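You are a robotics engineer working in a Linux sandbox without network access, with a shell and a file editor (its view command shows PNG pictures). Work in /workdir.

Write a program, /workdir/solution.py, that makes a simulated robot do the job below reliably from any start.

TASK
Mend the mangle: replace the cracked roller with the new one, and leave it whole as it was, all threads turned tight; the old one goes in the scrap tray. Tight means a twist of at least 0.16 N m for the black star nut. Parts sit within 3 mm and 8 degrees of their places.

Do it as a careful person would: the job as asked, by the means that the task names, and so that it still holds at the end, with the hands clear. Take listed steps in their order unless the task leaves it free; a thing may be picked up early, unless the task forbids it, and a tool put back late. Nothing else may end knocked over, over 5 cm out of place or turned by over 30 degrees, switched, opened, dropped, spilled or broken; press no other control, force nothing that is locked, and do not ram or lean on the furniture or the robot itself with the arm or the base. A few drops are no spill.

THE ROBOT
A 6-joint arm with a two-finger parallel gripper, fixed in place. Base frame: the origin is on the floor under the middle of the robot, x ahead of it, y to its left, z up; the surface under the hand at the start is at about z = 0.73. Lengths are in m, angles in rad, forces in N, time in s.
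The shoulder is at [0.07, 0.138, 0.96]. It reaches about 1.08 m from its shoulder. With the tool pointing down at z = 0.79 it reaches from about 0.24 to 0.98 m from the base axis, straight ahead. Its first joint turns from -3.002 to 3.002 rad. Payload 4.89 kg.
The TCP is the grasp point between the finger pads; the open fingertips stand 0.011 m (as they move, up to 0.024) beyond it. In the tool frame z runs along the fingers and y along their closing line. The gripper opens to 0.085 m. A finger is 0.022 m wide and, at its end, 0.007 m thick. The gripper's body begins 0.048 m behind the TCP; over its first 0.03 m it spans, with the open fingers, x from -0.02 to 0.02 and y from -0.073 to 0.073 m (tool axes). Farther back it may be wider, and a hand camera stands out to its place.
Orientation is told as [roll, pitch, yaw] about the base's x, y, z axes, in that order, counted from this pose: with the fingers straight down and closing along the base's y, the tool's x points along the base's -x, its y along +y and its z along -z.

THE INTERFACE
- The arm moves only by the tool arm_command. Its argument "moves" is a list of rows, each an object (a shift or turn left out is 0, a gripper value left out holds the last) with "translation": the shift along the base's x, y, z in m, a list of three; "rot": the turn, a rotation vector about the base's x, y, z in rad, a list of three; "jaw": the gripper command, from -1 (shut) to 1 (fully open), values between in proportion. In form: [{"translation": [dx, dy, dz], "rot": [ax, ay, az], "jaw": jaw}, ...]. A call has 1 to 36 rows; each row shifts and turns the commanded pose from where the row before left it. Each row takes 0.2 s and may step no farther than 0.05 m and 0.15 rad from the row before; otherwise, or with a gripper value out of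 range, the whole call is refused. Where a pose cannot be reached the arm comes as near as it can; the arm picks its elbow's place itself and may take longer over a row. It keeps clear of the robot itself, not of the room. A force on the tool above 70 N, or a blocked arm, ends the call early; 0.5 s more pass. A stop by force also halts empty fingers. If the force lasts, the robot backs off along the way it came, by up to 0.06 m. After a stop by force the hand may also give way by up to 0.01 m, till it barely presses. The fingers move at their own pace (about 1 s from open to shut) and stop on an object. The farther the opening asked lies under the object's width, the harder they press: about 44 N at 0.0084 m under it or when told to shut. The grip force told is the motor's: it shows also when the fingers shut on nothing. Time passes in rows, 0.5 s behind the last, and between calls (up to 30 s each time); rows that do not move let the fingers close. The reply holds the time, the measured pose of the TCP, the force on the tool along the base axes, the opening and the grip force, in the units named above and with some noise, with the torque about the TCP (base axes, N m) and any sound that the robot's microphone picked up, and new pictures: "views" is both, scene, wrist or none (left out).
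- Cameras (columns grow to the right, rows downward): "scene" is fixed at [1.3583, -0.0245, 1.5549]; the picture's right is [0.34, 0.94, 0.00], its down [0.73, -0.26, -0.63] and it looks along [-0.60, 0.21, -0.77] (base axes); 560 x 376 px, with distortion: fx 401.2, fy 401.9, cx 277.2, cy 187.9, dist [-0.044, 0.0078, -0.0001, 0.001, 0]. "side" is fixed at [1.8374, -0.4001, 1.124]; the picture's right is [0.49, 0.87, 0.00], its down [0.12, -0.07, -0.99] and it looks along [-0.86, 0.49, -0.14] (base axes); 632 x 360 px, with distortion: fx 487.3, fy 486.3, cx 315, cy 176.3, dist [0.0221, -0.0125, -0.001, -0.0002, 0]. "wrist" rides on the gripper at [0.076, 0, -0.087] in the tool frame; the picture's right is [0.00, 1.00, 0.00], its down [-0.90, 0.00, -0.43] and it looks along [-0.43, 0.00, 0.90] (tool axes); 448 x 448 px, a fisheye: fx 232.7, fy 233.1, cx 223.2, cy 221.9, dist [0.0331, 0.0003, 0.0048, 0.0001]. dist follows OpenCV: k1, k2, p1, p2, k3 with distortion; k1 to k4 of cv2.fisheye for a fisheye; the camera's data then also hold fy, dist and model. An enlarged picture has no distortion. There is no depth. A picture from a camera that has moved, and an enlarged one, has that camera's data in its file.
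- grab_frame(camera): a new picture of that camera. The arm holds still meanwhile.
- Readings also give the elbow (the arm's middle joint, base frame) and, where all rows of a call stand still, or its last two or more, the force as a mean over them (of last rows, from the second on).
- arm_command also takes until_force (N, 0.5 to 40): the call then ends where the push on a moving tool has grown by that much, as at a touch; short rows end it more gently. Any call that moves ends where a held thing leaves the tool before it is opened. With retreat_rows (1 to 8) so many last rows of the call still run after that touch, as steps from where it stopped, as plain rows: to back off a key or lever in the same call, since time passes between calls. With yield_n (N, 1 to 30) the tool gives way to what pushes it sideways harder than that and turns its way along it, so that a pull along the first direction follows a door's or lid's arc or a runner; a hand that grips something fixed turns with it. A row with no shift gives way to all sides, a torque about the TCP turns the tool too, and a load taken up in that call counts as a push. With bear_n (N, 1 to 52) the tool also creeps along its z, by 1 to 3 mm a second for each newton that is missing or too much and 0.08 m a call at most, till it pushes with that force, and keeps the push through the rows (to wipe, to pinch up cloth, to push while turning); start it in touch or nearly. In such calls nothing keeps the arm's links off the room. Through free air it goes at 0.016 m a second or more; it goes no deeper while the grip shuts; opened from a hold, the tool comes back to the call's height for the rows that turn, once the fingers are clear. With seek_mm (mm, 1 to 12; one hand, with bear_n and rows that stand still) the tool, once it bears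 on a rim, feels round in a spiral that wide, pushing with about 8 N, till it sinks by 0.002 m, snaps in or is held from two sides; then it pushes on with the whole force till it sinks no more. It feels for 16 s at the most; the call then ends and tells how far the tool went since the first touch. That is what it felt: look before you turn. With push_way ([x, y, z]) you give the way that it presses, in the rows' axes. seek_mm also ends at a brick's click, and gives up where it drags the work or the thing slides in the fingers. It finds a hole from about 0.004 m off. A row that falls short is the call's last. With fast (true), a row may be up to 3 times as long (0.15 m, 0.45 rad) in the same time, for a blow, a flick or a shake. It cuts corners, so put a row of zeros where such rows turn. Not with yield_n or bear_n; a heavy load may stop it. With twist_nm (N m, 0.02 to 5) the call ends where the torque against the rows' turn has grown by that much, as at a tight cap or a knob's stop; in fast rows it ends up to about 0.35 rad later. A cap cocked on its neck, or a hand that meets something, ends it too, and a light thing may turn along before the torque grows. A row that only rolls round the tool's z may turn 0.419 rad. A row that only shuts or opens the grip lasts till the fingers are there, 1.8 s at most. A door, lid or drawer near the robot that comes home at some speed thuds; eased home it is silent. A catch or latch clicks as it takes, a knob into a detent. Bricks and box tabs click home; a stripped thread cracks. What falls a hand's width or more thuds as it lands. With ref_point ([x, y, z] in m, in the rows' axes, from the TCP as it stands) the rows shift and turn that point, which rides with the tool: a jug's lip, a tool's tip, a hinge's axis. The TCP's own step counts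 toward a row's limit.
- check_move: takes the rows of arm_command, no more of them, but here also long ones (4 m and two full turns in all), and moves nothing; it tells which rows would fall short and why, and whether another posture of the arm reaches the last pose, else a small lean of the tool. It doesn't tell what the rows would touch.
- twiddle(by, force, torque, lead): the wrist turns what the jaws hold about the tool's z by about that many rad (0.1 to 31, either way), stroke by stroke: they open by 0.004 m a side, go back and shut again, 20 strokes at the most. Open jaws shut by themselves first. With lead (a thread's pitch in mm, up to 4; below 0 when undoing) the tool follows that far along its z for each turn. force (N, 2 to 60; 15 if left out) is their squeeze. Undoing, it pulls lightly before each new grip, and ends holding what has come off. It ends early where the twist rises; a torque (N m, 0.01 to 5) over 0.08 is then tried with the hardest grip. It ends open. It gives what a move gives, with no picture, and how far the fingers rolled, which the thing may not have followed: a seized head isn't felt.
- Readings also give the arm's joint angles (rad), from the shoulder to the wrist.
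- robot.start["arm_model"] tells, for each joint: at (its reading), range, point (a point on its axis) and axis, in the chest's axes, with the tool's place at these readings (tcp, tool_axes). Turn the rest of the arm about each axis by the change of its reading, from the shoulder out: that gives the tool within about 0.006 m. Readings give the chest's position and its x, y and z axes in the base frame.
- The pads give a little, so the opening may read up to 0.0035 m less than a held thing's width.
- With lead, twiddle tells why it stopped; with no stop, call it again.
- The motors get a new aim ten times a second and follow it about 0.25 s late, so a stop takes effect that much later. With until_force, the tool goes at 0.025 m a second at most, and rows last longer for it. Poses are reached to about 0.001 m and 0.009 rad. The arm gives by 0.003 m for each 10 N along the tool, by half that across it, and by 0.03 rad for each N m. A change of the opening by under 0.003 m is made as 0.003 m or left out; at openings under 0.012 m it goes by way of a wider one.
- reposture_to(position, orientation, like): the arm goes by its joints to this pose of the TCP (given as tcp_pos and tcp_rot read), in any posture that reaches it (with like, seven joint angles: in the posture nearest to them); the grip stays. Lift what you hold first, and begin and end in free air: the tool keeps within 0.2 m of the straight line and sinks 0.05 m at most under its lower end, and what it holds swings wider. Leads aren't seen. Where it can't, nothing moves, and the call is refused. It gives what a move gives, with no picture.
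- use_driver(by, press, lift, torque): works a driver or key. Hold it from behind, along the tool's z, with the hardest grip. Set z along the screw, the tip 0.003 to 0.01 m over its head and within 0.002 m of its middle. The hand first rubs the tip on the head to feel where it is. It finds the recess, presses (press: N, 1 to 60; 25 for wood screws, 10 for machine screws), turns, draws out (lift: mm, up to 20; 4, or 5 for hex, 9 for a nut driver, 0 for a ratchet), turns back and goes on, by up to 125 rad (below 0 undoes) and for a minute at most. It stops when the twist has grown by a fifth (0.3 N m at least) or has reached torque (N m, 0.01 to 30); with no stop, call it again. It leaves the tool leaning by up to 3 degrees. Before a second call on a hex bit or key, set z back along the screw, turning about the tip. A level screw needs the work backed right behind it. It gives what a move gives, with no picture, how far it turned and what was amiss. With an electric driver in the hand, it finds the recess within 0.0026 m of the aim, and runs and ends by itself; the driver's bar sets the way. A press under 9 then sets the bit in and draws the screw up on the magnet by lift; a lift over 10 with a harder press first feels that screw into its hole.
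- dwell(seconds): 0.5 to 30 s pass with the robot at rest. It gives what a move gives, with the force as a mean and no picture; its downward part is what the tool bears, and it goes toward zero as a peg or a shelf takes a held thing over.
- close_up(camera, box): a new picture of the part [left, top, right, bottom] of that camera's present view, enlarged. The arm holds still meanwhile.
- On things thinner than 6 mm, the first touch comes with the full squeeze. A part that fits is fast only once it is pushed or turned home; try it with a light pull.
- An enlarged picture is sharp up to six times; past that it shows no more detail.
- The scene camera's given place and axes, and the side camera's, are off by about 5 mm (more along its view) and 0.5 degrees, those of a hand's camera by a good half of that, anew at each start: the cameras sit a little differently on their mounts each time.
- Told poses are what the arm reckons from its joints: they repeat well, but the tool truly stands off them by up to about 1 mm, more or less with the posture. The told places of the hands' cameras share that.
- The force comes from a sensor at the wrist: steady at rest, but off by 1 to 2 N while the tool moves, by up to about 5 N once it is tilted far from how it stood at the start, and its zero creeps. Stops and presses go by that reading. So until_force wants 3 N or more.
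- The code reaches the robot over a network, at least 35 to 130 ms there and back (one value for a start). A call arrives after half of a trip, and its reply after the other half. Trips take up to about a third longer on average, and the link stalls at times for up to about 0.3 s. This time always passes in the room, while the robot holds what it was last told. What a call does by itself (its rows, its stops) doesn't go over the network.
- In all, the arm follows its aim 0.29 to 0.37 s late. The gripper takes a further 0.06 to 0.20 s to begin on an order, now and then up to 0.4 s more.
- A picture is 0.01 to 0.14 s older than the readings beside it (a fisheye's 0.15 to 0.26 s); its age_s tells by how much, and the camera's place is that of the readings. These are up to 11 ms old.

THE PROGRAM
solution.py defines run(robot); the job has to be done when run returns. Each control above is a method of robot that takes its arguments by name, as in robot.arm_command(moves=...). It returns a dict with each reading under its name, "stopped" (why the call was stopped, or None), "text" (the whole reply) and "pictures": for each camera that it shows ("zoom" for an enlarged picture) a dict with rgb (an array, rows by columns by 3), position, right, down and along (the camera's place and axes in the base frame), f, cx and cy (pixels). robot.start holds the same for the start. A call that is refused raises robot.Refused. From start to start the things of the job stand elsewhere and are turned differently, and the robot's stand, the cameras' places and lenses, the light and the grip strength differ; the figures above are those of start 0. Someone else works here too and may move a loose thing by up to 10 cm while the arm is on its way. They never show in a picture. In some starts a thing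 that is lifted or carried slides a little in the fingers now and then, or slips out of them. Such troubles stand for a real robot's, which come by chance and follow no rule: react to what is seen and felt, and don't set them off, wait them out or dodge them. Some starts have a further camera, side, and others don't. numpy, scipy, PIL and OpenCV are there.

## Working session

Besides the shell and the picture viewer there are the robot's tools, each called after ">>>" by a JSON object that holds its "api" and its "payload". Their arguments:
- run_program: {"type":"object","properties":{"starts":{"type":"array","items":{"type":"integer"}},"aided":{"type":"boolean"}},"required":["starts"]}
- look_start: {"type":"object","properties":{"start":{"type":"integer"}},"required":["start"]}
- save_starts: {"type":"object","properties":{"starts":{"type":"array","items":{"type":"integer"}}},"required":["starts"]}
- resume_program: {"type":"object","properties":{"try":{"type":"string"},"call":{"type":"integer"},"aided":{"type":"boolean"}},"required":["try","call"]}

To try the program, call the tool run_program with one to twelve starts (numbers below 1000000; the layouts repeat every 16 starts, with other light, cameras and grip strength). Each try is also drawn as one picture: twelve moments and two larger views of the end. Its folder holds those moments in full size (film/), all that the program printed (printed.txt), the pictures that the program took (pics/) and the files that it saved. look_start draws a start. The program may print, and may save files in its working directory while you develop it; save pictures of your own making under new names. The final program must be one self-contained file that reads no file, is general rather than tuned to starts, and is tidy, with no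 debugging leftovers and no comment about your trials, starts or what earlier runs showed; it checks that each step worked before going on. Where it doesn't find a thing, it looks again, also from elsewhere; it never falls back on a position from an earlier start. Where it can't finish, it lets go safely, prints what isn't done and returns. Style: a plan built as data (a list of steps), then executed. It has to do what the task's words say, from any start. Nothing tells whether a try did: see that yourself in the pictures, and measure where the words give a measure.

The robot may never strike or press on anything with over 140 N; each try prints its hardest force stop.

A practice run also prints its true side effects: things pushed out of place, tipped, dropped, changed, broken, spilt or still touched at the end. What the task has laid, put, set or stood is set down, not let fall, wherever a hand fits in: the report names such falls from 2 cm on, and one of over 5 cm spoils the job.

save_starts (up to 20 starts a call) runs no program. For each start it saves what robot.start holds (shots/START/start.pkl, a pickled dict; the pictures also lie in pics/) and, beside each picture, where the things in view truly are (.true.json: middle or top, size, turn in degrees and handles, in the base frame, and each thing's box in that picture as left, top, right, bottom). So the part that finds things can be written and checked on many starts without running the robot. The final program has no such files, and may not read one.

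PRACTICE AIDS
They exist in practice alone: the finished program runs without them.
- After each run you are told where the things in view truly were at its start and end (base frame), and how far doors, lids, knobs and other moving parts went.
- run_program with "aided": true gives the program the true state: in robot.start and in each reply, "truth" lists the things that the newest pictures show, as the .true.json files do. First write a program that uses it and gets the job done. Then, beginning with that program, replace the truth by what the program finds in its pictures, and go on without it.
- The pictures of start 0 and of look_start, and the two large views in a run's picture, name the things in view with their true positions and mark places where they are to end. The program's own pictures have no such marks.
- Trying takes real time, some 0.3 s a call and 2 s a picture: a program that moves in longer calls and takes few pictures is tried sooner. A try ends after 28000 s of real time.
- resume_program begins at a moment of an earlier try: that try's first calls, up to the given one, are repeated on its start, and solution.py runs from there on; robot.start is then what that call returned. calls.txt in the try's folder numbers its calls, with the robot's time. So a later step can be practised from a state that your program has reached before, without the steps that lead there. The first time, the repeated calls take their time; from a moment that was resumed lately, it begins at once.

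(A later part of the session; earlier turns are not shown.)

```bash
cd /workdir; sed -n 290,560p dev/p4_job.py; cat dev/x_lib.py dev/dbg.py dev/replay.py
```

```text
        arm.jaws(part.width + 0.018)
        self.find(part, lambda: within_reach(hand().at_height(TRAVEL)))
        if hand().p[2] < TRAVEL - 0.055:
            self.find(part, lambda: hand() + 0.032 * Z)
        if part.shape is NUT and part.seated:
            arm.roll(spin)
        goal = hand()
        arm.go(goal + 0.03 * Z)
        if arm.feel(goal, 8, 0.005):
            raise Trouble(f'the fingers met something on their way to the {part.name}')
        arm.jaws(0)
        if abs(arm.width - part.width) > 0.003:
            raise Trouble(f'the fingers have not got the {part.name}')
        self.note_hold(part)

    def note_hold(self, part):
        """The fingers centre a part and square it up, all but its tilt between the pads."""
        hold = self.arm.hand.inv() * part.pose
        yaw = hold.yaw if part.shape is NUT else np.round(hold.yaw / np.pi) * np.pi
        self.held, self.hold = part, Pose(hold.p * [1, 0, 1], turn(hold.lean[1] * Y) @ turn(yaw * Z))

    def release(self, margin=0.016):
        part, self.held = self.held, None
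        part.pose = self.arm.hand * self.hold
        self.arm.jaws(part.width + margin)

    def draw_out(self, part, force=15):
        """Lifts the held part off its seat, unless it sticks."""
        start = self.arm.aim
        if self.arm.feel(start + part.depth * Z, force, 0.004):
            self.mind_grip()
            self.arm.go(start)
            return False
        part.seated = False
        return True

    def take(self, part):
        if self.held is not part:
            self.grasp(part)
        if part.seated and not self.draw_out(part):
            self.release()
            raise Trouble(f'the {part.name} sticks')
        self.arm.rise()

    def carrying(self, place):
        """The hand's pose that brings the held part to this place."""
        hands = [pose * self.hold.inv() for pose in self.held.alike(place)]
        return self.handiest(hands, self.held)

    def set_down(self, part, place, base=None, depth=0.04, play=0.0025):
        """Lowers the held part onto place(), which may depend on the thing base, and lets go once it lies there."""
        arm = self.arm
        for stand in (lambda hand: within_reach(hand.at_height(max(TRAVEL, hand.p[2] + depth))), lambda hand: hand + depth * Z):
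            if base:
                self.find(base, lambda: stand(self.carrying(place())))
            else:
                arm.travel(stand(self.carrying(place())))
                self.look()
        goal = self.carrying(place())
        arm.go(goal + depth * Z)
        arm.feel(goal + -0.005 * Z)
        self.look()
        miss = place().inv() * part.pose
        if abs(miss.p[2]) + min(part.size, 0.1) * norm(miss.lean) / 2 > play:
            raise Trouble(f'the {part.name} does not come down onto its place')
        self.release()
        part.seated = base is self.frame
        arm.go(arm.aim + 0.04 * Z)
        if not self.spot([self.look()], part) or part.off(part.pose, place()) > 4 * play:
            raise Trouble(f'the {part.name} has not stayed in its place')

    def free_spot(self, part, taken):
        """A place on the table near the mangle with room for the part and the fingers."""
        clearance, cells = self.room(taken), self.grid[::2, ::2].reshape(-1, 2)
        cells = cells[(clearance(cells) > 0.03) & (np.abs(radius_of(cells) - 0.64) < 0.23)]
        spine = np.linspace(-1, 1, 9)[:, None] * max(part.size - 0.016, 0) * X
        choices = []
        for swivel in np.radians(np.arange(-90, 90, 15) if part.size > 0.05 else [0]):
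            yaw = self.frame.pose.yaw + swivel
            room = clearance(cells[:, None] + (spine @ turn(yaw * Z).T)[:, :2]).min(1)
            cost = norm(cells - (self.frame.pose * part.seat).p[:2]) + 0.05 * abs(swivel) + 15 * np.maximum(0.065 - room, 0)
            choices += [(cost[k], Pose.flat([*cells[k], TABLE + part.heights[0]], yaw)) for k in np.argsort(cost)[:8] if room[k] > 0.03]
        if not choices:
            raise Trouble(f'there is no room on the table for the {part.name}')
        return min(choices, key=lambda choice: choice[0])[1]

    def lay_aside(self, part):
        self.take(part)
        taken = self.known(part)
        if self.bar.seated:
            taken.append((BAR, self.free_spot(self.bar, taken)))
        place = self.free_spot(part, taken)
        self.set_down(part, lambda: place, play=0.004)

    def scrap(self, part):
        self.take(part)
        self.set_down(part, lambda: self.tray.pose * Pose(0.019 * Z), self.tray, 0.04, 0.006)

    def install(self, part):
        self.take(part)
        seat = part.seat + FREE_RUN * Z * (part.shape is NUT)
        self.set_down(part, lambda: self.frame.pose * seat, self.frame, part.depth - (seat.p[2] - part.seat.p[2]))

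    def regrip(self, nut, spin):
        arm = self.arm
        self.release(0.011)
        arm.roll(spin)
        arm.go(upright((self.frame.pose * nut.seat).at_height(arm.aim.p[2]).p, spin))
        arm.jaws(0)
        self.note_hold(nut)
        self.mind_grip()

    def run_out(self, nut):
        """How far the hand holds the nut above its seat."""
        return self.arm.aim.p[2] - nut.grip[2] - nut.seat.p[2] - TABLE

    def unscrew(self, nut):
        self.grasp(nut, SPIN)
        for _ in range(14):
            rising = self.run_out(nut) < FREE_RUN
            if not self.arm.roll(-SPIN, PITCH * rising):
                raise Trouble(f'the {nut.name} does not turn')
            if self.run_out(nut) > FREE_RUN and self.draw_out(nut, 6):
                return
            self.regrip(nut, SPIN)
        raise Trouble(f'the {nut.name} does not come off')

    def screw_down(self, nut):
        self.grasp(nut, -SPIN)
        for _ in range(14):
            near = self.run_out(nut) < 0.0012
            if not self.arm.roll(SPIN, PITCH * (self.run_out(nut) > 0), 0.16 if near else 0.4, twist_nm=0.15):
                return self.tighten(nut)
            self.regrip(nut, -SPIN)
        raise Trouble(f'the {nut.name} does not run down its thread')

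    def tighten(self, nut):
        arm = self.arm
        if self.held is not nut:
            self.grasp(nut, 0)
        elif arm.spin > 0.5:
            self.regrip(nut, 0)
        firm = 0
        while firm < 2:
            if arm.spin > SPIN or not arm.roll(arm.spin + np.interp(arm.twist, (0.1, TIGHT), (0.06, 0.02))):
                raise Trouble(f'the {nut.name} does not get tight')
            firm = firm + 1 if arm.twist > TIGHT else 0
        self.release()
        arm.rise()
        if not self.spot([self.look()], nut) or nut.pose.p[2] - TABLE - nut.seat.p[2] > 0.002:
            raise Trouble(f'the {nut.name} is not down on the bar')

    def stand_for_mangle(self, margin, reach):
        """The free pose nearest to the mangle's home that it can be carried to, with both nuts within reach."""
        now, clearance = self.frame.pose, self.room(self.known(*self.mangle()))
        outline = np.array([(x, y, 0) for x in np.linspace(-0.134, 0.134, 10) for y in both(0.054)] + [(x, 0, 0) for x in (-0.19, -0.14, 0.14, 0.19)])
        places = level_grid(self.home.p, 0.3, 0.01).reshape(-1, 1, 2)
        least, choices = min(clearance(now(outline)).min(), 0.015), []
        for swivel in np.radians(np.arange(-60, 61, 10)):
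            change = wrap(self.home.yaw + swivel - now.yaw, np.pi)
            rooms = [clearance(now.p[:2] + share * (places - now.p[:2]) + (outline @ turn((now.yaw + share * change) * Z).T)[:, :2]).min(1)
                     for share in np.linspace(0, 1, 7)[1:]]
            studs = places + np.outer(both(STUD_X), turn((now.yaw + change) * Z)[:2, 0])
            cost = (norm(places[:, 0] - self.home.p[:2]) + 0.1 * abs(swivel) + 4 * np.maximum(margin - rooms[-1], 0)
                    + 100 * (np.min(rooms, 0) < least) + 100 * (radius_of(studs).max(1) > reach))
            choices.append((cost.min(), Pose.flat([*places[cost.argmin(), 0], TABLE], now.yaw + change)))
        cost, pose = min(choices, key=lambda choice: choice[0])
        if cost > 100:
            raise Trouble('there is no free way for the mangle')
        return pose

    def shift_mangle(self, goal):
        """Carries the whole mangle by its bar, just clear of the table."""
        arm, frame = self.arm, self.frame
        self.grasp(self.bar, 0, 0.005 * Z)
        self.held, start = None, arm.aim
        end = goal * frame.pose.inv() * start
        arm.go(start + 0.013 * Z, step=0.003)
        arm.send(arm.rows([end + 0.013 * Z], 0.012, 0.06))
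        self.put(frame, Pose.flat((arm.hand * start.inv() * frame.pose).at_height(TABLE).p, arm.hand.yaw - start.yaw + frame.pose.yaw))
        arm.send(arm.rows([arm.aim.at_height(start.p[2] - 0.001)], 0.003))
        arm.jaws(0.05)
        arm.rise()
        self.find(frame, lambda: within_reach(arm.aim.at_height(0.93)))
        if frame.off(frame.pose, goal) > 0.015:
            raise Trouble('the mangle has not arrived')

    def draw_near(self):
        if max(radius_of(self.frame.pose(nut.seat.p)) for nut in self.nuts) > 0.885:
            self.shift_mangle(self.stand_for_mangle(0.04, 0.86))

    def put_back(self):
        if self.frame.off(self.frame.pose, self.home) > 0.015:
            self.shift_mangle(self.stand_for_mangle(0.005, np.inf))

    def withdraw(self):
        self.arm.rise()
        place = self.frame.pose.at_height(1.0).p
        self.arm.travel(within_reach(upright(place - 0.1 * outward(place), self.arm.spin)))

    def recover(self):
        """Brings the hand up into free air, with the part if that is loose in it."""
        if self.held and self.held.seated:
            self.release()
        try:
            self.mind_grip()
        except Trouble as trouble:
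            print(f'  {trouble}')
        if not self.held:
            self.arm.jaws(0.05)
        self.arm.rise()


PLAN = [
    ('find the mangle', Job.find_mangle),
    ('survey the table', Job.survey),
    ('bring the mangle within reach', Job.draw_near),
    ('unscrew the {}', Job.unscrew, 'first nut'),
    ('lay the {} aside', Job.lay_aside, 'first nut'),
    ('unscrew the {}', Job.unscrew, 'second nut'),
    ('lay the {} aside', Job.lay_aside, 'second nut'),
    ('lay the {} aside', Job.lay_aside, 'spring bar'),
    ('lay the {} aside', Job.lay_aside, 'first block'),
    ('lay the {} aside', Job.lay_aside, 'second block'),
    ('put the {} in the scrap tray', Job.scrap, 'cracked roller'),
    ('fit the {}', Job.install, 'new roller'),
    ('fit the {}', Job.install, 'first block'),
    ('fit the {}', Job.install, 'second block'),
    ('fit the {}', Job.install, 'spring bar'),
    ('set the {} on its stud', Job.install, 'first nut'),
    ('screw the {} down', Job.screw_down, 'first nut'),
    ('set the {} on its stud', Job.install, 'second nut'),
    ('screw the {} down', Job.screw_down, 'second nut'),
    ('check that the {} is tight', Job.tighten, 'first nut'),
    ('put the mangle back', Job.put_back),
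    ('withdraw the hand', Job.withdraw),
]


def attempt(job, step, names):
    for _ in range(4):
        try:
            step(job, *(job.things[name] for name in names))
            return True
        except Trouble as trouble:
            print(f'  {trouble}')
            job.recover()
    return False


def run(robot):
    job = Job(robot)
    for number, (words, step, *names) in enumerate(PLAN):
        print(words.format(*names))
        if not attempt(job, step, names):
            print('Not done: ' + '; '.join(words.format(*names) for words, _, *names in PLAN[number:]))
            return
    print('The mangle is mended.')
A = {}; S = {}
def P(*a): TRACE.append('X ' + ' '.join(map(str, a)))
def tr(job):
    job.arm.picture(); t = job.robot.truth; f = job.frame.pose.inv()
    t = sorted([x for x in t if x['name'][:5] in ('black', 'woode', 'press') and 'centre' in x], key=lambda x: job.sgn * f(x['centre'])[0])
    P('   truth', ' '.join('%s%d/%d' % (x['name'][:1], round(x['centre'][2] * 1000) - 800, x['yaw'] if x['name'][0] == 'b' else x['tilt']) for x in t), [x['foot_top_z'] for x in t if x['name'][0] == 'w'])
def ends(job):
    job.arm.picture(); m = [x for x in job.robot.truth if x['name'] == 'mangle'][0]
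    job.sgn = np.sign(job.frame.pose.inv()(m['centre'])[0]); N, C = job.nuts[::int(job.sgn)]; N.tag, C.tag = 'N', 'C'; return N, C
def same(s, want): return want + wrap(s - want, np.pi / 3)
def hold(job, nut, spin):
    if job.held is nut: return
    if job.held: S[job.held] = job.arm.spin; job.release(); job.arm.rise()
    job.grasp(nut, same(S[nut], spin) if nut in S else spin)
def regrip(job, nut, sign): job.regrip(nut, same(job.arm.spin, -2.35 * sign))
def steps(job, nut, seq, stop=9, tag=''):
    arm = job.arm; hold(job, nut, -2.0 * np.sign(seq[0])); out = []; a0 = A[nut]; sg = np.sign(seq[0])
    for d in seq:
        if abs(arm.spin + d) > 2.9: regrip(job, nut, np.sign(d)); out.append('R')
        s = arm.spin; arm.roll(s + d, PITCH) if abs(d) > 0.03 else arm.send([dict(rot=[0, 0, -d])]); A[nut] += arm.spin - s; out.append('%.0f' % (arm.twist * 100))
        if sg * arm.twist > stop: break
    P(tag, nut.tag, '%.2f -> %.2f:' % (a0, A[nut]), ' '.join(out))
    return sg * arm.twist > stop
def to(job, nut, a, step=2.3, stop=9):
    n = int(np.ceil(abs(a - A[nut]) / step)); return steps(job, nut, [(a - A[nut]) / n] * n, stop, tag='to')
def run_in(job, nut):
    arm = job.arm; hold(job, nut, -2.3); a0 = A[nut]
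    for k in range(6):
        if arm.spin > 0: regrip(job, nut, 1)
        s = arm.spin; ok = arm.roll(SPIN, PITCH, 0.16, twist_nm=0.15); A[nut] += arm.spin - s
        if not ok: break
    P('run in', nut.tag, '%.2f -> %.2f' % (a0, A[nut]), arm.twist)
def do(job, items):
    for words, step, *names in items: print(words.format(*names)); attempt(job, step, names)
BR = [-0.012] * 12 + [-0.06] * 8
import sys; sys.path.insert(0,'/workdir/dev')
from replay import *
from mont import mont
g=load(); globals().update({k:v for k,v in g.items() if k not in('run','__name__')})
def views_of(log,fix=np.zeros(6),lo=1,hi=10**9):
    out=[]
    for i,(n,k,r) in enumerate(log):
        if lo<=i<=hi and r.get('pictures',{}).get('wrist') is not None and 'tcp_pos' in r:
            H=Pose(r['tcp_pos'],Rotation.from_euler('xyz',r['tcp_rot']).as_matrix())
            v=View(r['pictures']['wrist'],fix,[(hand_shape(r['gripper_width']),H)]); v.H=H; v.i=i; v.raw=r['pictures']['wrist']['rgb']; v.truth=r.get('truth'); v.r=r; out.append(v)
    return out
def draw(v,items,sc=2,crop=None):
    im=cv2.resize(np.ascontiguousarray(v.raw[:,:,::-1]),None,fx=sc,fy=sc,interpolation=cv2.INTER_CUBIC); U=[]
    for sh,p in items:
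        pts,_=sh.edges(p.inv()(v.camera.p)); w=p(pts); k=v.sees(w,items)
        for u in v.project(w[k]): U.append(u); cv2.circle(im,tuple(np.round((u+0.5)*sc-0.5).astype(int)),1 if sc>1.5 else 0,(0,0,255),-1)
    if crop:
        c=np.clip((v.project(items[0][1].p)*sc).astype(int),crop//2,448*sc-crop//2).astype(int); im=im[c[1]-crop//2:c[1]+crop//2,c[0]-crop//2:c[0]+crop//2]
    return im
RID=[(BAR,Pose([0,0,.102])),(OLD_ROLLER,Pose([0,0,.06]))]+[(NUT,Pose([e*.12,0,.116])) for e in (-1,1)]+[(BLOCK,Pose([e*.095,0,.0826])) for e in (-1,1)]
def truth(v,name): return [t for t in (v.truth or []) if t['name']==name and 'centre' in t]
def true_frame(v):
    t=truth(v,'mangle')[0]; y=np.radians(t['yaw']); return Pose.flat([t['centre'][0]-0.023*np.cos(y),t['centre'][1]-0.023*np.sin(y),TABLE],y)
import json
def pic_views(run,fix=np.zeros(6),w=0.085):
    out=[]; fs=sorted(glob.glob(f'/workdir/runs/{run}/pics/*_wrist.json'))
    for f in fs:
        p=json.load(open(f)); p['rgb']=cv2.imread(f[:-4]+'png')[:,:,::-1]; v=View(p,fix)
        if not out: st=pickle.load(open('/workdir/shots/%d/start.pkl'%(int(run.split('start')[1])%16),'rb')); M=v.told.inv()*Pose(st['tcp_pos'],Rotation.from_euler('xyz',st['tcp_rot']).as_matrix())
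        v.H=v.told*M; v.blockers=[(hand_shape(w),v.H)]; v.raw=p['rgb']; v.i=int(os.path.basename(f)[:3])-1; out.append(v)
    return out
"""replay.py RUN : runs the present dev build on the recorded replies (pictures come in recorded order)"""
import sys,pickle,glob,os
def load(extra=''):
    g={'__name__':'sol','VERBOSE':True}
    src=''.join(open('/workdir/dev/'+f).read() for f in ('p1_model.py','p2_vision.py','p3_arm.py','p4_job.py','tail.py'))+extra
    open('/tmp/sol_dev.py','w').write(src); exec(compile(src,'/tmp/sol_dev.py','exec'),g); return g
class End(BaseException): pass
class Fake:
    offline=True
    class Refused(Exception): pass
    def __init__(s,log,stop=None): s.log=log; s.start=log[0][2]; s.i=0; s.stop=stop or len(log)-1
    def __getattr__(s,name):
        def call(**k):
            s.i+=1
            if s.i>s.stop: raise End()
            n,kk,r=s.log[s.i]
            if n!=name or set(k)!=set(kk): print('DIVERGED at',s.i,name,list(k),n,list(kk)); raise End()
            return r
        return call
def logof(run):
    import cv2
    d='/workdir/runs/'+run; log=pickle.load(open(d+'/log.pkl','rb')); files=sorted(glob.glob(d+'/pics/*.png'),key=lambda f:int(os.path.basename(f).split('_')[0]))
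    by={}
    for f in files: by.setdefault(os.path.basename(f)[:-4].split('_')[1],[]).append(f)
    for n,k,r in log:
        for c,p in r.get('pictures',{}).items(): p['rgb']=cv2.imread(by[c].pop(0))[:,:,::-1]
    return log
def replay(run,stop=None,extra='',g=None):
    g=g or load(extra)
    try: g['run'](Fake(logof(run),stop))
    except End: pass
    return g
if __name__=='__main__': replay(sys.argv[1],int(sys.argv[2]) if len(sys.argv)>2 else None)
```

View /workdir/start0/pics/000_scene.png

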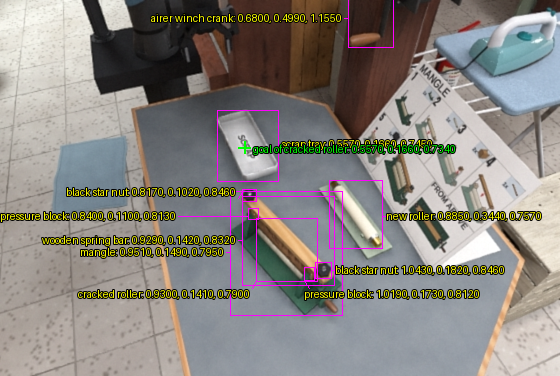

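```bash
cd /workdir; for r in runs/*; do echo -n "$r: $(ls $r | tr '\n' ' ' | cut -c1-100) pics=$(ls $r/pics 2>/dev/null | wc -l)"; echo; done | tail -32; ls shots | head -30; ls shots/0 shots/0/pics; nproc; free -g | head -2
```

```text
runs/011_start7: calls.txt film.png log.pkl printed.txt solution.py trace.txt  pics=0
runs/011_start9: calls.txt film.png log.pkl printed.txt solution.py trace.txt  pics=0
runs/012_start18: calls.txt film.png log.pkl printed.txt solution.py trace.txt  pics=0
runs/012_start19: calls.txt film.png log.pkl printed.txt solution.py trace.txt  pics=0
runs/012_start20: calls.txt film.png log.pkl printed.txt solution.py trace.txt  pics=0
runs/012_start21: calls.txt film.png log.pkl printed.txt solution.py trace.txt  pics=0
runs/012_start22: calls.txt film.png log.pkl printed.txt solution.py trace.txt  pics=0
runs/012_start23: calls.txt film.png log.pkl printed.txt solution.py trace.txt  pics=0
runs/012_start24: calls.txt film.png log.pkl printed.txt solution.py trace.txt  pics=0
runs/012_start25: calls.txt film.png log.pkl printed.txt solution.py trace.txt  pics=0
runs/013_start14: calls.txt film.png log.pkl printed.txt solution.py trace.txt  pics=0
runs/013_start2: calls.txt film.png log.pkl printed.txt solution.py trace.txt  pics=0
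runs/013_start5: calls.txt film.png log.pkl printed.txt solution.py trace.txt  pics=0
runs/013_start6: calls.txt film.png log.pkl printed.txt solution.py trace.txt  pics=0
runs/014_start14: calls.txt film.png log.pkl printed.txt solution.py trace.txt  pics=0
runs/014_start2: calls.txt film.png log.pkl printed.txt solution.py trace.txt  pics=0
runs/014_start4: calls.txt film.png log.pkl printed.txt solution.py trace.txt  pics=0
runs/014_start5: calls.txt film.png log.pkl printed.txt solution.py trace.txt  pics=0
runs/014_start6: calls.txt film.png log.pkl printed.txt solution.py trace.txt  pics=0
runs/014_start7: calls.txt film.png log.pkl printed.txt solution.py trace.txt  pics=0
runs/015_start14: calls.txt film.png log.pkl printed.txt solution.py trace.txt  pics=0
runs/015_start2: calls.txt film.png log.pkl printed.txt solution.py trace.txt  pics=0
runs/015_start4: calls.txt film.png log.pkl printed.txt solution.py trace.txt  pics=0
runs/015_start5: calls.txt film.png log.pkl printed.txt solution.py trace.txt  pics=0
runs/015_start6: calls.txt film.png log.pkl printed.txt solution.py trace.txt  pics=0
runs/015_start7: calls.txt film.png log.pkl printed.txt solution.py trace.txt  pics=0
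runs/016_start14: calls.txt film.png log.pkl printed.txt solution.py trace.txt  pics=0
runs/016_start2: calls.txt film.png log.pkl printed.txt solution.py trace.txt  pics=0
runs/016_start4: calls.txt film.png log.pkl printed.txt solution.py trace.txt  pics=0
runs/016_start5: calls.txt film.png log.pkl printed.txt solution.py trace.txt  pics=0
runs/016_start6: calls.txt film.png log.pkl printed.txt solution.py trace.txt  pics=0
runs/016_start7: calls.txt film.png log.pkl printed.txt solution.py trace.txt  pics=0
0
1
10
11
12
13
14
15
2
3
4
5
6
7
8
9
shots/0:
pics
start.pkl

shots/0/pics:
000_scene.json
000_scene.png
000_scene.true.json
000_side.json
000_side.png
000_side.true.json
000_wrist.json
000_wrist.png
000_wrist.true.json
2
               total        used        free      shared  buff/cache   available
Mem:               3           0           3           0           0           3
```

```bash
cd /workdir; cat dev/t10.py dev/t8.py dev/t9.py dev/t6.py dev/mont.py dev/margins.py; grep -v "^      #" runs/012_start18/trace.txt | cut -c1-190 | head -120
```

```text
from t8 import *
ims=[];lab=[]
for run,lo,hi in (('015_start14',59,102),('012_start25',74,82)):
    log=logof(run); vs=views_of(log,fixof(run),lo,hi)
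    for v in vs:
        t=min(truth(v,'black star nut'),key=lambda t:norm(np.array(t['centre'])-v.H.p),default=None)
        if t: print(run[-2:],v.i,'t %.1f'%v.r['t'],'hand',ps(v.H),'w %.1f'%(v.r['gripper_width']*1000),'true hold',v.H.inv()(t['centre'])*1000,'tilt',t['tilt'],t['foot_top_z'])
        if v.i in (59,61,64,73,81,89,91,94,97,102,76,79) and (run[-2:]=='14')==(v.i not in(76,79)): ims.append(cv2.resize(np.ascontiguousarray(v.raw[200:340,154:294,::-1]) if v.i not in (73,) else v.raw[:,:,::-1].copy(),(380,380),interpolation=cv2.INTER_CUBIC)); lab.append(run[-2:]+' %d'%v.i)
mont(ims,'dev/m.png',4,1,labels=lab)
log=logof('015_start14')
for i in (60,67,68): print(i,len(log[i][1]['moves']),log[i][1]['moves'][:2],log[i][2]['tcp_pos'],log[i][2]['gripper_width'],log[i][2].get('sound'))
log=logof('015_start5')
for i in (124,125,126,127): print(i,len(log[i][1]['moves']),log[i][1]['moves'][:1],log[i][2]['tcp_pos'],log[i][2]['gripper_width'],log[i][2].get('sound'))
print(log[126][2].keys())
from dbg import *
def fixof(run): return np.array([float(x) for x in open(f'/workdir/runs/{run}/trace.txt').read().split('  fix [')[1].split(']')[0].split()])/1000
def true_tray(log):
    for n,k,r in log:
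        for t in r.get('truth') or []:
            if t['name']=='scrap tray' and 'top' in t: return Pose.flat([*t['top'][:2],TABLE],np.radians(t['yaw']))
if __name__=='__main__':
  ims=[];lab=[]
  for run,ids in (('012_start23',(187,189,193)),('012_start21',(187,189,195)),('012_start19',(3,6,210))):
    log=logof(run); vs=views_of(log,fixof(run)); T=true_tray(log)
    for v in vs:
        if v.i in ids: ims.append(draw(v,[(TRAY,T)],1)); lab.append(run[-2:]+' %d'%v.i)
  mont(ims,'dev/m.png',3,1.15,labels=lab)
from t8 import *
g=replay('012_start23',186,g=g) if 0 else None
import io,contextlib
with contextlib.redirect_stdout(io.StringIO()): G=replay('012_start23',187)
j=G['JOB']; log=logof('012_start23'); v=views_of(log,j.fix,187,187)[0]; T=true_tray(log)
j.balance(v); print(v.grey, ps(j.tray.pose), ps(T))
v=v.past(j.known(j.tray))
for s,p in j.guesses(v,j.tray,j.tray.pose.p,0.15):
    sc,q=j.match([v],j.tray,p,0.008); print('%.2f'%s,(T.inv()*p).p*1000,'%.2f'%sc,(T.inv()*q).p*1000)
sc,q=j.match([v],j.tray,T,0.004); print(sc,(T.inv()*q).p*1000)
e=v.trace(TRAY,q,0.001); k=~e['lengthwise']; print(k.sum(), e['clear'][k], e['shift'][k])
print([ (n, v.likeness(v.sample(v.project(T(np.array([p]))))[0],n)) for n,p in (('pale',[0.1,0.04,0.004]),('pale',[-0.1,0.04,0.004]),('table',[0.1,0.08,0]))])
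from dbg import *
class R: pass
def show(j,extra=()):
    im=np.zeros(j.table.shape+(3,),np.uint8); im[j.table]=(120,90,60); im[radius_of(j.grid)>0.87]//=2
    im[j.covered(j.known())]=(0,160,0)
    for sh,p in extra: im[j.covered([(sh,p)]),2]=255
    return im
def plan(j):
    ex=[]; t=time.time()
    if max(radius_of(j.frame.pose(n.seat.p)) for n in j.nuts)>0.885:
        goal=j.stand_for_mangle(0.04,0.86); print('  goal',ps(goal),ps(j.home)); j.put(j.frame,goal); print('  back',ps(j.stand_for_mangle(0.005,np.inf)))
    for part in (*j.nuts,j.bar,*j.blocks):
        part.seated=False; taken=j.known(part)
        if j.bar.seated: taken.append((BAR,j.free_spot(j.bar,taken)))
        p=j.free_spot(part,taken); print('   ',part.name,ps(p)[:30],'room %.3f'%j.room(taken)(p.p),'edge %.3f'%j.room([])(p.p)); part.pose=p; ex.append((part.shape,p))
    print('   t',time.time()-t); return ex
if __name__=='__main__':
  ims=[]
  for run,T in (('009_start0',(.9294,.1411,19.6)),('010_start12',(.8776,-.0608,-13)),('010_start14',(.4697,-.615,-73.6)),('009_start6',(.4785,.626,32)),('010_start5',(.764,.1515,0)),('010_start1',(.463,-.4305,7))):
    r=R(); r.start=pickle.load(open('shots/0/start.pkl','rb')); j=Job(r); print(run)
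    vs=pic_views(run); vs=vs[:12] if run[:3]=='009' else vs[:11]
    j.put(j.frame,Pose.flat([T[0],T[1],TABLE],np.radians(T[2]))); j.home=j.frame.pose
    for v in vs: j.balance(v)
    p,fix=fit(vs[2:],FRAME,j.frame.pose,reach=0.01,others=RID,fix=np.zeros(6))
    for v in vs: v.correct(fix)
    j.map_table(vs)
    for th in (j.new,j.tray): j.spot(vs[:7],th,0.55)
    j.map_table(vs)
    try: ex=plan(j)
    except Trouble as e: print(e); ex=[]
    ims.append(show(j,ex))
  mont(ims,'dev/m.png',3,1.8)
import sys, cv2, numpy as np
def mont(files, out, cols=2, scale=1.0, labels=None):
    ims=[cv2.imread(f) if isinstance(f,str) else f for f in files]
    ims=[cv2.resize(i,None,fx=scale,fy=scale,interpolation=cv2.INTER_AREA if scale<1 else cv2.INTER_CUBIC) if scale!=1 else i.copy() for i in ims]
    h=max(i.shape[0] for i in ims); w=max(i.shape[1] for i in ims)
    rows=(len(ims)+cols-1)//cols
    M=np.zeros((rows*h,cols*w,3),np.uint8)
    for k,i in enumerate(ims):
        if labels: cv2.putText(i,str(labels[k]),(3,14),cv2.FONT_HERSHEY_SIMPLEX,0.5,(0,255,255),1)
        r,c=divmod(k,cols); M[r*h:r*h+i.shape[0],c*w:c*w+i.shape[1]]=i
    cv2.imwrite(out,M)
if __name__=='__main__':
    mont(sys.argv[4:],sys.argv[1],int(sys.argv[2]),float(sys.argv[3]),labels=[f.split('/')[-3][-8:]+'/'+f.split('/')[-1][:-4] for f in sys.argv[4:]])
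import sys,re,glob,collections,numpy as np
S=collections.defaultdict(list)
for pat in sys.argv[1:]:
  for f in sorted(glob.glob(f'/workdir/runs/{pat}/trace.txt')):
    run=f.split('/')[-2]
    for l in open(f):
        m=re.search(r'#(\d+) spot (.*?) (ok|MISSED) (\S+)/(\S+) n(\d+)',l) or re.search(r'#(\d+) held (.*?) ()(\d\.\d\d)() n(\d+)',l)
        if m:
            e=re.search(r'ERR \[(.*?)\] yaw (\S+)',l); n=m[2].split()[-1] if 'roller' not in m[2] else m[2]
            e=[float(x) for x in e[1].split()]+[float(e[2])] if e else [np.nan]*4
            S[('held ' if ' held ' in l else 'spot ')+n].append((float(m[4]),float(m[5] or 0),m[3],run[-2:],int(m[1]),e))
for k,v in sorted(S.items()):
    s=np.array([x[0] for x in v]); e=np.array([x[5] for x in v if x[2]!='MISSED'])
    print('%-22s n%4d score min %.2f p5 %.2f med %.2f | rival max %.2f | miss %d | xy p95 %.1f max %.1f | z %.1f..%.1f | yaw max %.1f'%(k,len(s),s.min(),np.percentile(s,5),np.median(s),max(x[1] for x in v),sum(x[2]=='MISSED' for x in v),np.nanpercentile(np.hypot(e[:,0],e[:,1]),95),np.nanmax(np.hypot(e[:,0],e[:,1])),np.nanmin(e[:,2]),np.nanmax(e[:,2]),np.nanmax(abs(e[:,3]))))
    print('      low:',[(x[3],x[4],x[0]) for x in sorted(v)[:7]])
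find the mangle
  [call 0, t 0, real 0]
    #3 spot mangle MISSED 0.32/0.16 n5 [736. 120. 730.] y0.0 l[0. 0.] ERR [-8.5 10.4 -0. ] yaw 54.0 tilt 0 1.5s
    #6 spot mangle MISSED 0.30/0.12 n5 [752. 112. 730.] y0.0 l[0. 0.] ERR [ 7.5  2.4 -0. ] yaw 54.0 tilt 0 1.2s
    #9 spot mangle MISSED 0.09/0.08 n5 [360.  96. 730.] y0.0 l[0. 0.] ERR [-384.5  -13.6   -0. ] yaw 54.0 tilt 0 2.8s
    #12 spot mangle MISSED 0.34/0.16 n5 [ 743.2 -152.5  730. ] y0.0 l[0. 0.] ERR [  -1.3 -262.1   -0. ] yaw 54.0 tilt 0 2.7s
    #15 spot mangle MISSED 0.29/0.23 n5 [ 537.7 -511.6  730. ] y0.0 l[0. 0.] ERR [-206.7 -621.2   -0. ] yaw 54.0 tilt 0 1.9s
    #18 spot mangle ok 0.63/0.16 n5 [749.7 108.4 730. ] y-54.2 l[ 0. -0.] ERR [ 5.3 -1.2 -0. ] yaw -0.2 tilt 0 2.2s
survey the table
  [call 18, t 36, real 52]
    #32 spot mangle ok 0.53/0.00 n1 [750.7 110.7 730. ] y-54.2 l[ 0. -0.] ERR [ 6.2  1.1 -0. ] yaw -0.2 tilt 0 0.1s
    #32 spot mangle ok 0.58/0.26 n4 [743.9 102.9 730. ] y-53.7 l[-0.  0.] ERR [-0.6 -6.7 -0. ] yaw 0.3 tilt 0 0.6s
    #32 spot mangle ok 0.59/0.31 n3 [741.6 111.7 730. ] y-54.8 l[0. 0.] ERR [-2.9  2.1 -0. ] yaw -0.8 tilt 0 0.5s
    #32 spot mangle ok 0.52/0.00 n1 [743.5 112.2 730. ] y-55.1 l[0. 0.] ERR [-1.   2.6 -0. ] yaw -1.1 tilt 0 0.1s
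    #32 spot mangle ok 0.55/0.08 n4 [742.  104.3 730. ] y-54.9 l[-0.  0.] ERR [-2.5 -5.3 -0. ] yaw -0.9 tilt 0 0.6s
    #32 spot mangle ok 0.58/0.17 n3 [748.6 104.8 730. ] y-53.6 l[ 0. -0.] ERR [ 4.1 -4.8 -0. ] yaw 0.4 tilt 0 0.5s
    #32 spot mangle ok 0.52/0.00 n1 [749.1 110.  730. ] y-54.4 l[ 0. -0.] ERR [ 4.6  0.4 -0. ] yaw -0.4 tilt 0 0.1s
    #32 spot new roller ok 0.61/0.53 n10 [813.8 295.7 755.8] y115.2 l[0.3 0.2] ERR [ 1.8 -2.3 -1.2] yaw 0.2 tilt 0 9.7s
    #32 spot scrap tray ok 0.69/0.55 n10 [458.2 456.9 730. ] y153.0 l[0. 0.] (no truth) 4.0s
  fix [ 2.9  2.2 -3.3 -0.4  4.4 10.5] [745.6 108.6 730. ] y-54.8 l[-0.  0.] ERR [ 1.1 -1.  -0. ] yaw -0.8 tilt 0
bring the mangle within reach
  [call 32, t 67, real 105]
unscrew the first nut
  [call 32, t 67, real 105]
    #35 spot mangle ok 0.61/0.00 n1 [744.8 107.7 730. ] y-55.1 l[-0.  0.] ERR [ 0.3 -1.9 -0. ] yaw -1.1 tilt 0 0.1s
    #35 spot first nut ok 0.75/0.00 n4 [676.4 205.9 845.6] y-54.6 l[-0.1 -0. ] ERR [ 0.4 -1.1 -0.4] yaw -0.6 tilt 0 0.1s
lay the first nut aside
  [call 71, t 171, real 275]
    #74 held first nut 0.64 n4 [ -0.5   0.2 -22.3] y-132.9 l[0.  0.1] moved [-0.3  0.2 -0.1] ERR [ 0.5 -1.  -1.3] yaw 2.2 tilt 0
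    #76 held first nut 0.64 n4 [ -0.2   0.3 -22.3] y-132.5 l[0.1 0.2] moved [0.2 0.1 0. ] ERR [-0.  -0.6 -1.2] yaw 2.0 tilt 0
    #79 held first nut 0.60 n4 [ -0.3   0.3 -22.3] y-133.1 l[0.2 0.2] moved [-0. -0. -0.] ERR [ 0.2 -0.5 -1.6] yaw 1.4 tilt 0
    #82 spot first nut ok 0.59/0.00 n4 [556.4 218.2 736.3] y4.9 l[-0.5 -0. ] ERR [ 0.4 -0.8 -1.7] yaw 1.9 tilt 0 0.1s
unscrew the second nut
  [call 82, t 187, real 302]
    #85 spot mangle ok 0.63/0.00 n1 [745.8 108.  730. ] y-54.7 l[-0.  0.] ERR [ 1.3 -1.6 -0. ] yaw -0.7 tilt 0 0.1s
    #85 spot second nut ok 0.62/0.00 n4 [815.4  10.1 845.7] y-54.6 l[-0.5  0.1] ERR [ 0.4 -1.9 -0.3] yaw -0.6 tilt 0 0.2s
lay the second nut aside
  [call 121, t 274, real 454]
    #124 held second nut 0.52 n4 [ -0.3   0.1 -21.3] y-120.7 l[-0.   0.1] moved [-0.1  0.1 -0.1] ERR [-0.2 -0.6 -0.4] yaw 0.0 tilt 0
    #126 held second nut 0.52 n4 [ -0.5   0.1 -21.4] y-120.7 l[-0.   0.3] moved [-0.2 -0.1 -0.1] ERR [-0.1 -0.5 -1.4] yaw 0.1 tilt 0
    #129 held second nut 0.56 n4 [ -0.3   0.2 -21.4] y-118.9 l[0.1 0.4] moved [0.2 0.1 0. ] ERR [-0.1 -1.4 -0.8] yaw 1.9 tilt 0
    #132 spot second nut ok 0.58/0.00 n4 [906.1  88.3 737.1] y5.5 l[-0.7  0.2] ERR [ 0.1 -1.7 -0.9] yaw 0.5 tilt 0 0.1s
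lay the spring bar aside
  [call 132, t 290, real 478]
    #135 spot mangle ok 0.64/0.00 n1 [745.1 108.7 730. ] y-54.7 l[-0.  0.] ERR [ 0.6 -1.  -0. ] yaw -0.7 tilt 0 0.1s
    #135 spot spring bar ok 0.89/0.00 n1 [745.8 109.7 832.4] y-54.8 l[-0.1  0.2] ERR [-0.2 -0.3  0.4] yaw -0.8 tilt 3 0.1s
    #142 held spring bar 0.79 n1 [ 11.4  -0.2 -19.7] y179.9 l[ 0.1 -0.7] moved [-0.6 -0.2 -0.3] ERR [-0.4 -0.3  0.1] yaw 0.2 tilt 2
    #144 held spring bar 0.80 n1 [ 10.9  -0.2 -19.9] y179.8 l[ 0.1 -0.8] moved [-0.5  0.1 -0.1] ERR [ 0.3 -1.2  0.1] yaw 0.1 tilt 2
    #147 held spring bar 0.94 n1 [ 11.2   0.3 -20. ] y179.8 l[ 0.1 -1. ] moved [ 0.3  0.5 -0.1] ERR [ 0.3 -0.6  0.2] yaw -0.5 tilt 1
    #150 spot spring bar ok 0.92/0.00 n1 [645.4  38.4 736.5] y-54.4 l[0.5 0.1] ERR [ 0.4 -0.6  0.5] yaw -0.4 tilt 0 0.0s
lay the first block aside
  [call 150, t 317, real 516]
    #153 spot mangle ok 0.61/0.00 n1 [745.3 107.9 730. ] y-54.8 l[-0.  0.] ERR [ 0.8 -1.8 -0. ] yaw -0.8 tilt 0 0.1s
    #153 spot first block ok 0.79/0.00 n1 [690.7 185.3 812.9] y-55.3 l[-0.1  1.1] ERR [ 0.7 -1.7 -0.1] yaw -1.3 tilt 2 0.1s
    #155 spot mangle ok 0.62/0.00 n1 [745.5 108.3 730. ] y-54.5 l[-0.  0.] ERR [ 1.  -1.3 -0. ] yaw -0.5 tilt 0 0.1s
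    #155 spot first block ok 0.83/0.00 n1 [690.5 185.3 813.1] y-55.4 l[-0.2  1. ] ERR [ 0.5 -1.7  0.1] yaw -1.4 tilt 2 0.1s
    #162 held first block 0.59 n1 [ -0.    0.4 -26.3] y179.7 l[ 0.1 -1.3] moved [-0.2  0.4 -0.1] ERR [ 0.  -1.5  0.4] yaw 0.3 tilt 0
    #164 held first block 0.65 n1 [ -0.3   0.5 -26.4] y179.5 l[ 0.2 -1.7] moved [-0.3  0.  -0.2] ERR [ 0.1 -1.9  0.3] yaw 0.1 tilt 1
    #167 held first block 0.63 n1 [  0.2   0.3 -26.4] y179.4 l[ 0.4 -1.7] moved [ 0.5 -0.2 -0. ] ERR [ 0.9 -1.4  0.2] yaw -0.6 tilt 1
    #170 spot first block ok 0.73/0.00 n1 [686.2 328.4 742.9] y-54.6 l[0.4 0.1] ERR [ 0.2 -1.6 -0.1] yaw -0.6 tilt 0 0.0s
lay the second block aside
  [call 170, t 346, real 558]
    #173 spot mangle ok 0.65/0.00 n1 [745.7 108.4 730. ] y-54.7 l[-0.  0.] ERR [ 1.2 -1.2 -0. ] yaw -0.7 tilt 0 0.1s
    #173 spot second block ok 0.78/0.00 n1 [801.5  31.  812.7] y-55.1 l[-1.5  1.7] ERR [ 0.5 -1.   0.7] yaw -1.1 tilt 4 0.1s
    #175 spot mangle ok 0.66/0.00 n1 [746.1 108.2 730. ] y-54.7 l[-0.  0.] ERR [ 1.7 -1.4 -0. ] yaw -0.7 tilt 0 0.1s
    #175 spot second block ok 0.75/0.00 n1 [801.9  30.9 812.7] y-55.7 l[-1.6  1.7] ERR [ 0.9 -1.1  0.7] yaw -1.7 tilt 4 0.1s
    #182 held second block 0.75 n1 [  0.7   0.1 -27.1] y179.8 l[ 0.3 -0.4] moved [ 0.9  0.1 -0.2] ERR [ 0.9 -1.7 -0.6] yaw -1.0 tilt 2
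    #184 held second block 0.71 n1 [  0.6   0.5 -27.3] y179.6 l[ 0.5 -0.7] moved [-0.1  0.4 -0.3] ERR [ 0.7 -1.2 -0. ] yaw -0.7 tilt 2
    #187 held second block 0.75 n1 [  1.    0.4 -27.4] y179.5 l[ 0.7 -0.7] moved [ 0.4 -0.1 -0.1] ERR [-0.  -1.  -0.2] yaw -0.8 tilt 1
    #190 spot second block ok 0.75/0.00 n1 [ 806.1 -110.8  742.7] y-54.5 l[0.6 0.3] ERR [ 0.1 -0.8 -0.3] yaw -0.5 tilt 0 0.0s
put the cracked roller in the scrap tray
  [call 190, t 377, real 601]
    #193 spot mangle ok 0.64/0.00 n1 [745.5 108.6 730. ] y-54.6 l[-0.  0.] ERR [ 1. -1. -0.] yaw -0.6 tilt 0 0.1s
    #193 spot cracked roller ok 0.78/0.00 n1 [745.1 108.  789.9] y-55.0 l[-0.5 -0.4] ERR [ 0.1 -1.  -0.1] yaw -1.0 tilt 3 0.1s
    #195 spot mangle ok 0.68/0.00 n1 [745.3 108.3 730. ] y-54.8 l[-0.  0.] ERR [ 0.8 -1.3 -0. ] yaw -0.8 tilt 0 0.1s
    #195 spot cracked roller ok 0.75/0.00 n1 [745.  107.9 790.1] y-54.9 l[-0.2 -0.2] ERR [ 0.  -1.1  0.1] yaw -0.9 tilt 3 0.1s
    #202 held cracked roller 0.68 n1 [ -0.3   0.2 -13.4] y180.0 l[0.  0.4] moved [-0.1  0.2 -0.1] ERR [ 0.3 -1.1 -0.2] yaw -0.0 tilt 3
    #202 spot scrap tray ok 0.52/0.00 n1 [458.2 457.3 730. ] y152.6 l[ 0. -0.] ERR [ -0.8  -4.7 -15. ] yaw -0.4 tilt 0 0.0s
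    #204 held cracked roller 0.73 n1 [ -0.2   0.2 -13.5] y-180.0 l[-0.   0.3] moved [ 0.1 -0.1 -0.1] ERR [ 0.8 -1.3 -0.1] yaw -0.5 tilt 3
    #204 spot scrap tray ok 0.71/0.00 n1 [459.9 460.7 730. ] y152.1 l[0. 0.] ERR [  0.9  -1.3 -15. ] yaw -0.9 tilt 0 0.0s
    #207 held cracked roller 0.67 n1 [ -0.4   0.3 -13.6] y180.0 l[0.  0.7] moved [-0.2  0.2 -0. ] ERR [ 0.9 -1.2 -0.2] yaw -0.1 tilt 3
    #210 spot cracked roller ok 0.64/0.00 n1 [460.5 461.7 748.6] y-28.2 l[-0.2 -0.6] ERR [ 0.5 -1.3 -0.4] yaw -0.2 tilt 0 0.0s
fit the new roller
  [call 210, t 411, real 644]
    #213 spot new roller ok 0.76/0.00 n1 [812.2 296.6 755.5] y114.9 l[0.2 0.1] ERR [ 0.2 -1.4 -1.5] yaw -0.1 tilt 0 0.0s
    #215 spot new roller ok 0.77/0.00 n1 [812.2 296.4 755.8] y115.0 l[-0.1 -0.1] ERR [ 0.2 -1.6 -1.2] yaw 0.0 tilt 0 0.0s
    #221 held new roller 0.75 n1 [  0.3  -0.1 -12.6] y-0.2 l[0.  1.2] moved [-0.  -0.1  0.3] ERR [ 0.4 -1.6 -1.1] yaw -0.1 tilt 0
    #221 spot mangle ok 0.60/0.00 n1 [744.9 108.8 730. ] y-54.4 l[-0.  0.] ERR [ 0.4 -0.8 -0. ] yaw -0.4 tilt 0 0.1s
    #223 held new roller 0.73 n1 [  0.1  -0.2 -12.3] y-0.1 l[0.  1.5] moved [-0.2 -0.1  0.3] ERR [ 0.6 -1.4 -0.4] yaw -0.4 tilt 1
    #223 spot mangle ok 0.68/0.00 n1 [744.6 108.9 730. ] y-54.7 l[-0.  0.] ERR [ 0.2 -0.8  0. ] yaw -0.7 tilt 0 0.1s
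    #226 held new roller 0.64 n1 [  0.   -0.1 -12.1] y-0.5 l[0. 2.] moved [-0.1  0.   0.2] ERR [ 0.2 -1.4 -0.3] yaw -1.0 tilt 2
    #229 spot mangle ok 0.67/0.00 n1 [745.2 108.1 730. ] y-54.8 l[-0.  0.] ERR [ 0.7 -1.5  0. ] yaw -0.8 tilt 0 0.1s
    #229 spot new roller ok 0.75/0.00 n1 [744.8 108.5 791.7] y-54.7 l[-0.8 -0.6] ERR [ 0.8 -1.5  1.7] yaw -0.7 tilt 1 0.1s
fit the first block
  [call 229, t 440, real 682]
    #232 spot first block ok 0.72/0.00 n1 [686.1 328.3 742.9] y-54.6 l[0.7 0.6] ERR [ 0.1 -1.7 -0.1] yaw -0.6 tilt 0 0.0s
    #234 spot first block ok 0.78/0.00 n1 [686.1 328.3 742.8] y-54.6 l[0.9 0.7] ERR [ 0.1 -1.7 -0.2] yaw -0.6 tilt 0 0.0s
    #240 held first block 0.68 n1 [  0.2  -0.1 -26.5] y179.9 l[ 0.2 -0.8] moved [-0.  -0.1 -0.1] ERR [ 0.1 -1.2 -0.1] yaw -0.1 tilt 1
    #240 spot mangle ok 0.61/0.00 n1 [745.8 107.8 730. ] y-54.6 l[-0.  0.] ERR [ 1.3 -1.8  0. ] yaw -0.6 tilt 0 0.1s
    #242 held first block 0.71 n1 [  0.1   0.4 -26.6] y179.8 l[ 0.2 -0.4] moved [-0.1  0.5 -0. ] ERR [ 0.3 -1.5 -0.3] yaw -0.7 tilt 1
    #242 spot mangle ok 0.57/0.00 n1 [745.6 108.2 730. ] y-54.4 l[-0.  0.] ERR [ 1.1 -1.4  0. ] yaw -0.4 tilt 0 0.1s
    #245 held first block 0.70 n1 [  0.3   0.3 -26.6] y179.7 l[ 0.3 -0. ] moved [ 0.2 -0.2 -0. ] ERR [ 0.4 -1.1 -0.3] yaw -0.8 tilt 1
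    #248 spot mangle ok 0.59/0.00 n1 [745.8 108.1 730. ] y-54.4 l[-0.  0.] ERR [ 1.3 -1.5  0. ] yaw -0.4 tilt 0 0.1s
    #248 spot first block ok 0.74/0.00 n1 [692.2 186.7 812.9] y-57.4 l[-1.6  2.2] ERR [ 1.2 -1.3 -0.1] yaw -3.4 tilt 8 0.1s
fit the second block
  [call 248, t 467, real 720]
    #251 spot second block ok 0.70/0.00 n1 [ 805.7 -111.2  742.8] y-54.5 l[0.9 0.6] ERR [-0.3 -1.2 -0.2] yaw -0.5 tilt 0 0.0s
    #253 spot second block ok 0.76/0.00 n1 [ 806.  -111.2  742.5] y-54.4 l[0.6 0.6] ERR [-0.  -1.2 -0.5] yaw -0.4 tilt 0 0.0s
    #259 held second block 0.74 n1 [  1.1  -0.2 -26.1] y179.8 l[ 0.1 -1. ] moved [ 0.6 -0.2  0.1] ERR [-0.1 -1.2 -0.2] yaw 0.4 tilt 1
    #259 spot mangle ok 0.63/0.00 n1 [746.  108.5 730. ] y-54.9 l[-0.  0.] ERR [ 1.5 -1.1  0. ] yaw -0.9 tilt 0 0.1s
    #261 held second block 0.71 n1 [  0.5   0.4 -26.3] y179.7 l[ 0.1 -0.7] moved [-0.5  0.6 -0.2] ERR [ 0.6 -1.6 -0.2] yaw 0.3 tilt 1
    #261 spot mangle ok 0.63/0.00 n1 [745.7 107.9 730. ] y-54.6 l[-0.  0.] ERR [ 1.2 -1.7  0. ] yaw -0.6 tilt 0 0.1s
    #264 held second block 0.63 n1 [  0.9   0.3 -26.1] y179.6 l[ 0.1 -0.6] moved [ 0.4 -0.1  0.2] ERR [-0.  -1.3 -0.8] yaw 0.2 tilt 1
    #267 spot mangle ok 0.62/0.00 n1 [745.8 108.5 730. ] y-54.8 l[-0.  0.] ERR [ 1.4 -1.1  0. ] yaw -0.8 tilt 0 0.1s
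    #267 spot second block ok 0.77/0.00 n1 [800.   29.7 812.2] y-54.3 l[ 0.9 -1.4] ERR [ 0.  -1.3  0.2] yaw -0.3 tilt 4 0.1s
fit the spring bar
  [call 267, t 496, real 760]
    #270 spot spring bar ok 0.91/0.00 n1 [645.3  38.4 736.3] y-54.4 l[-0.3 -0.5] ERR [ 0.3 -0.6  0.3] yaw -0.4 tilt 0 0.0s
    #272 spot spring bar ok 0.95/0.00 n1 [644.9  38.6 736.3] y-54.4 l[0.3 0.1] ERR [-0.1 -0.4  0.3] yaw -0.4 tilt 0 0.0s
    #278 held spring bar 0.88 n1 [ 12.1   0.2 -20.3] y179.8 l[-0.  -0.3] moved [ 0.1  0.2 -0.1] ERR [ 0.  -1.1  0.7] yaw 0.1 tilt 0
```

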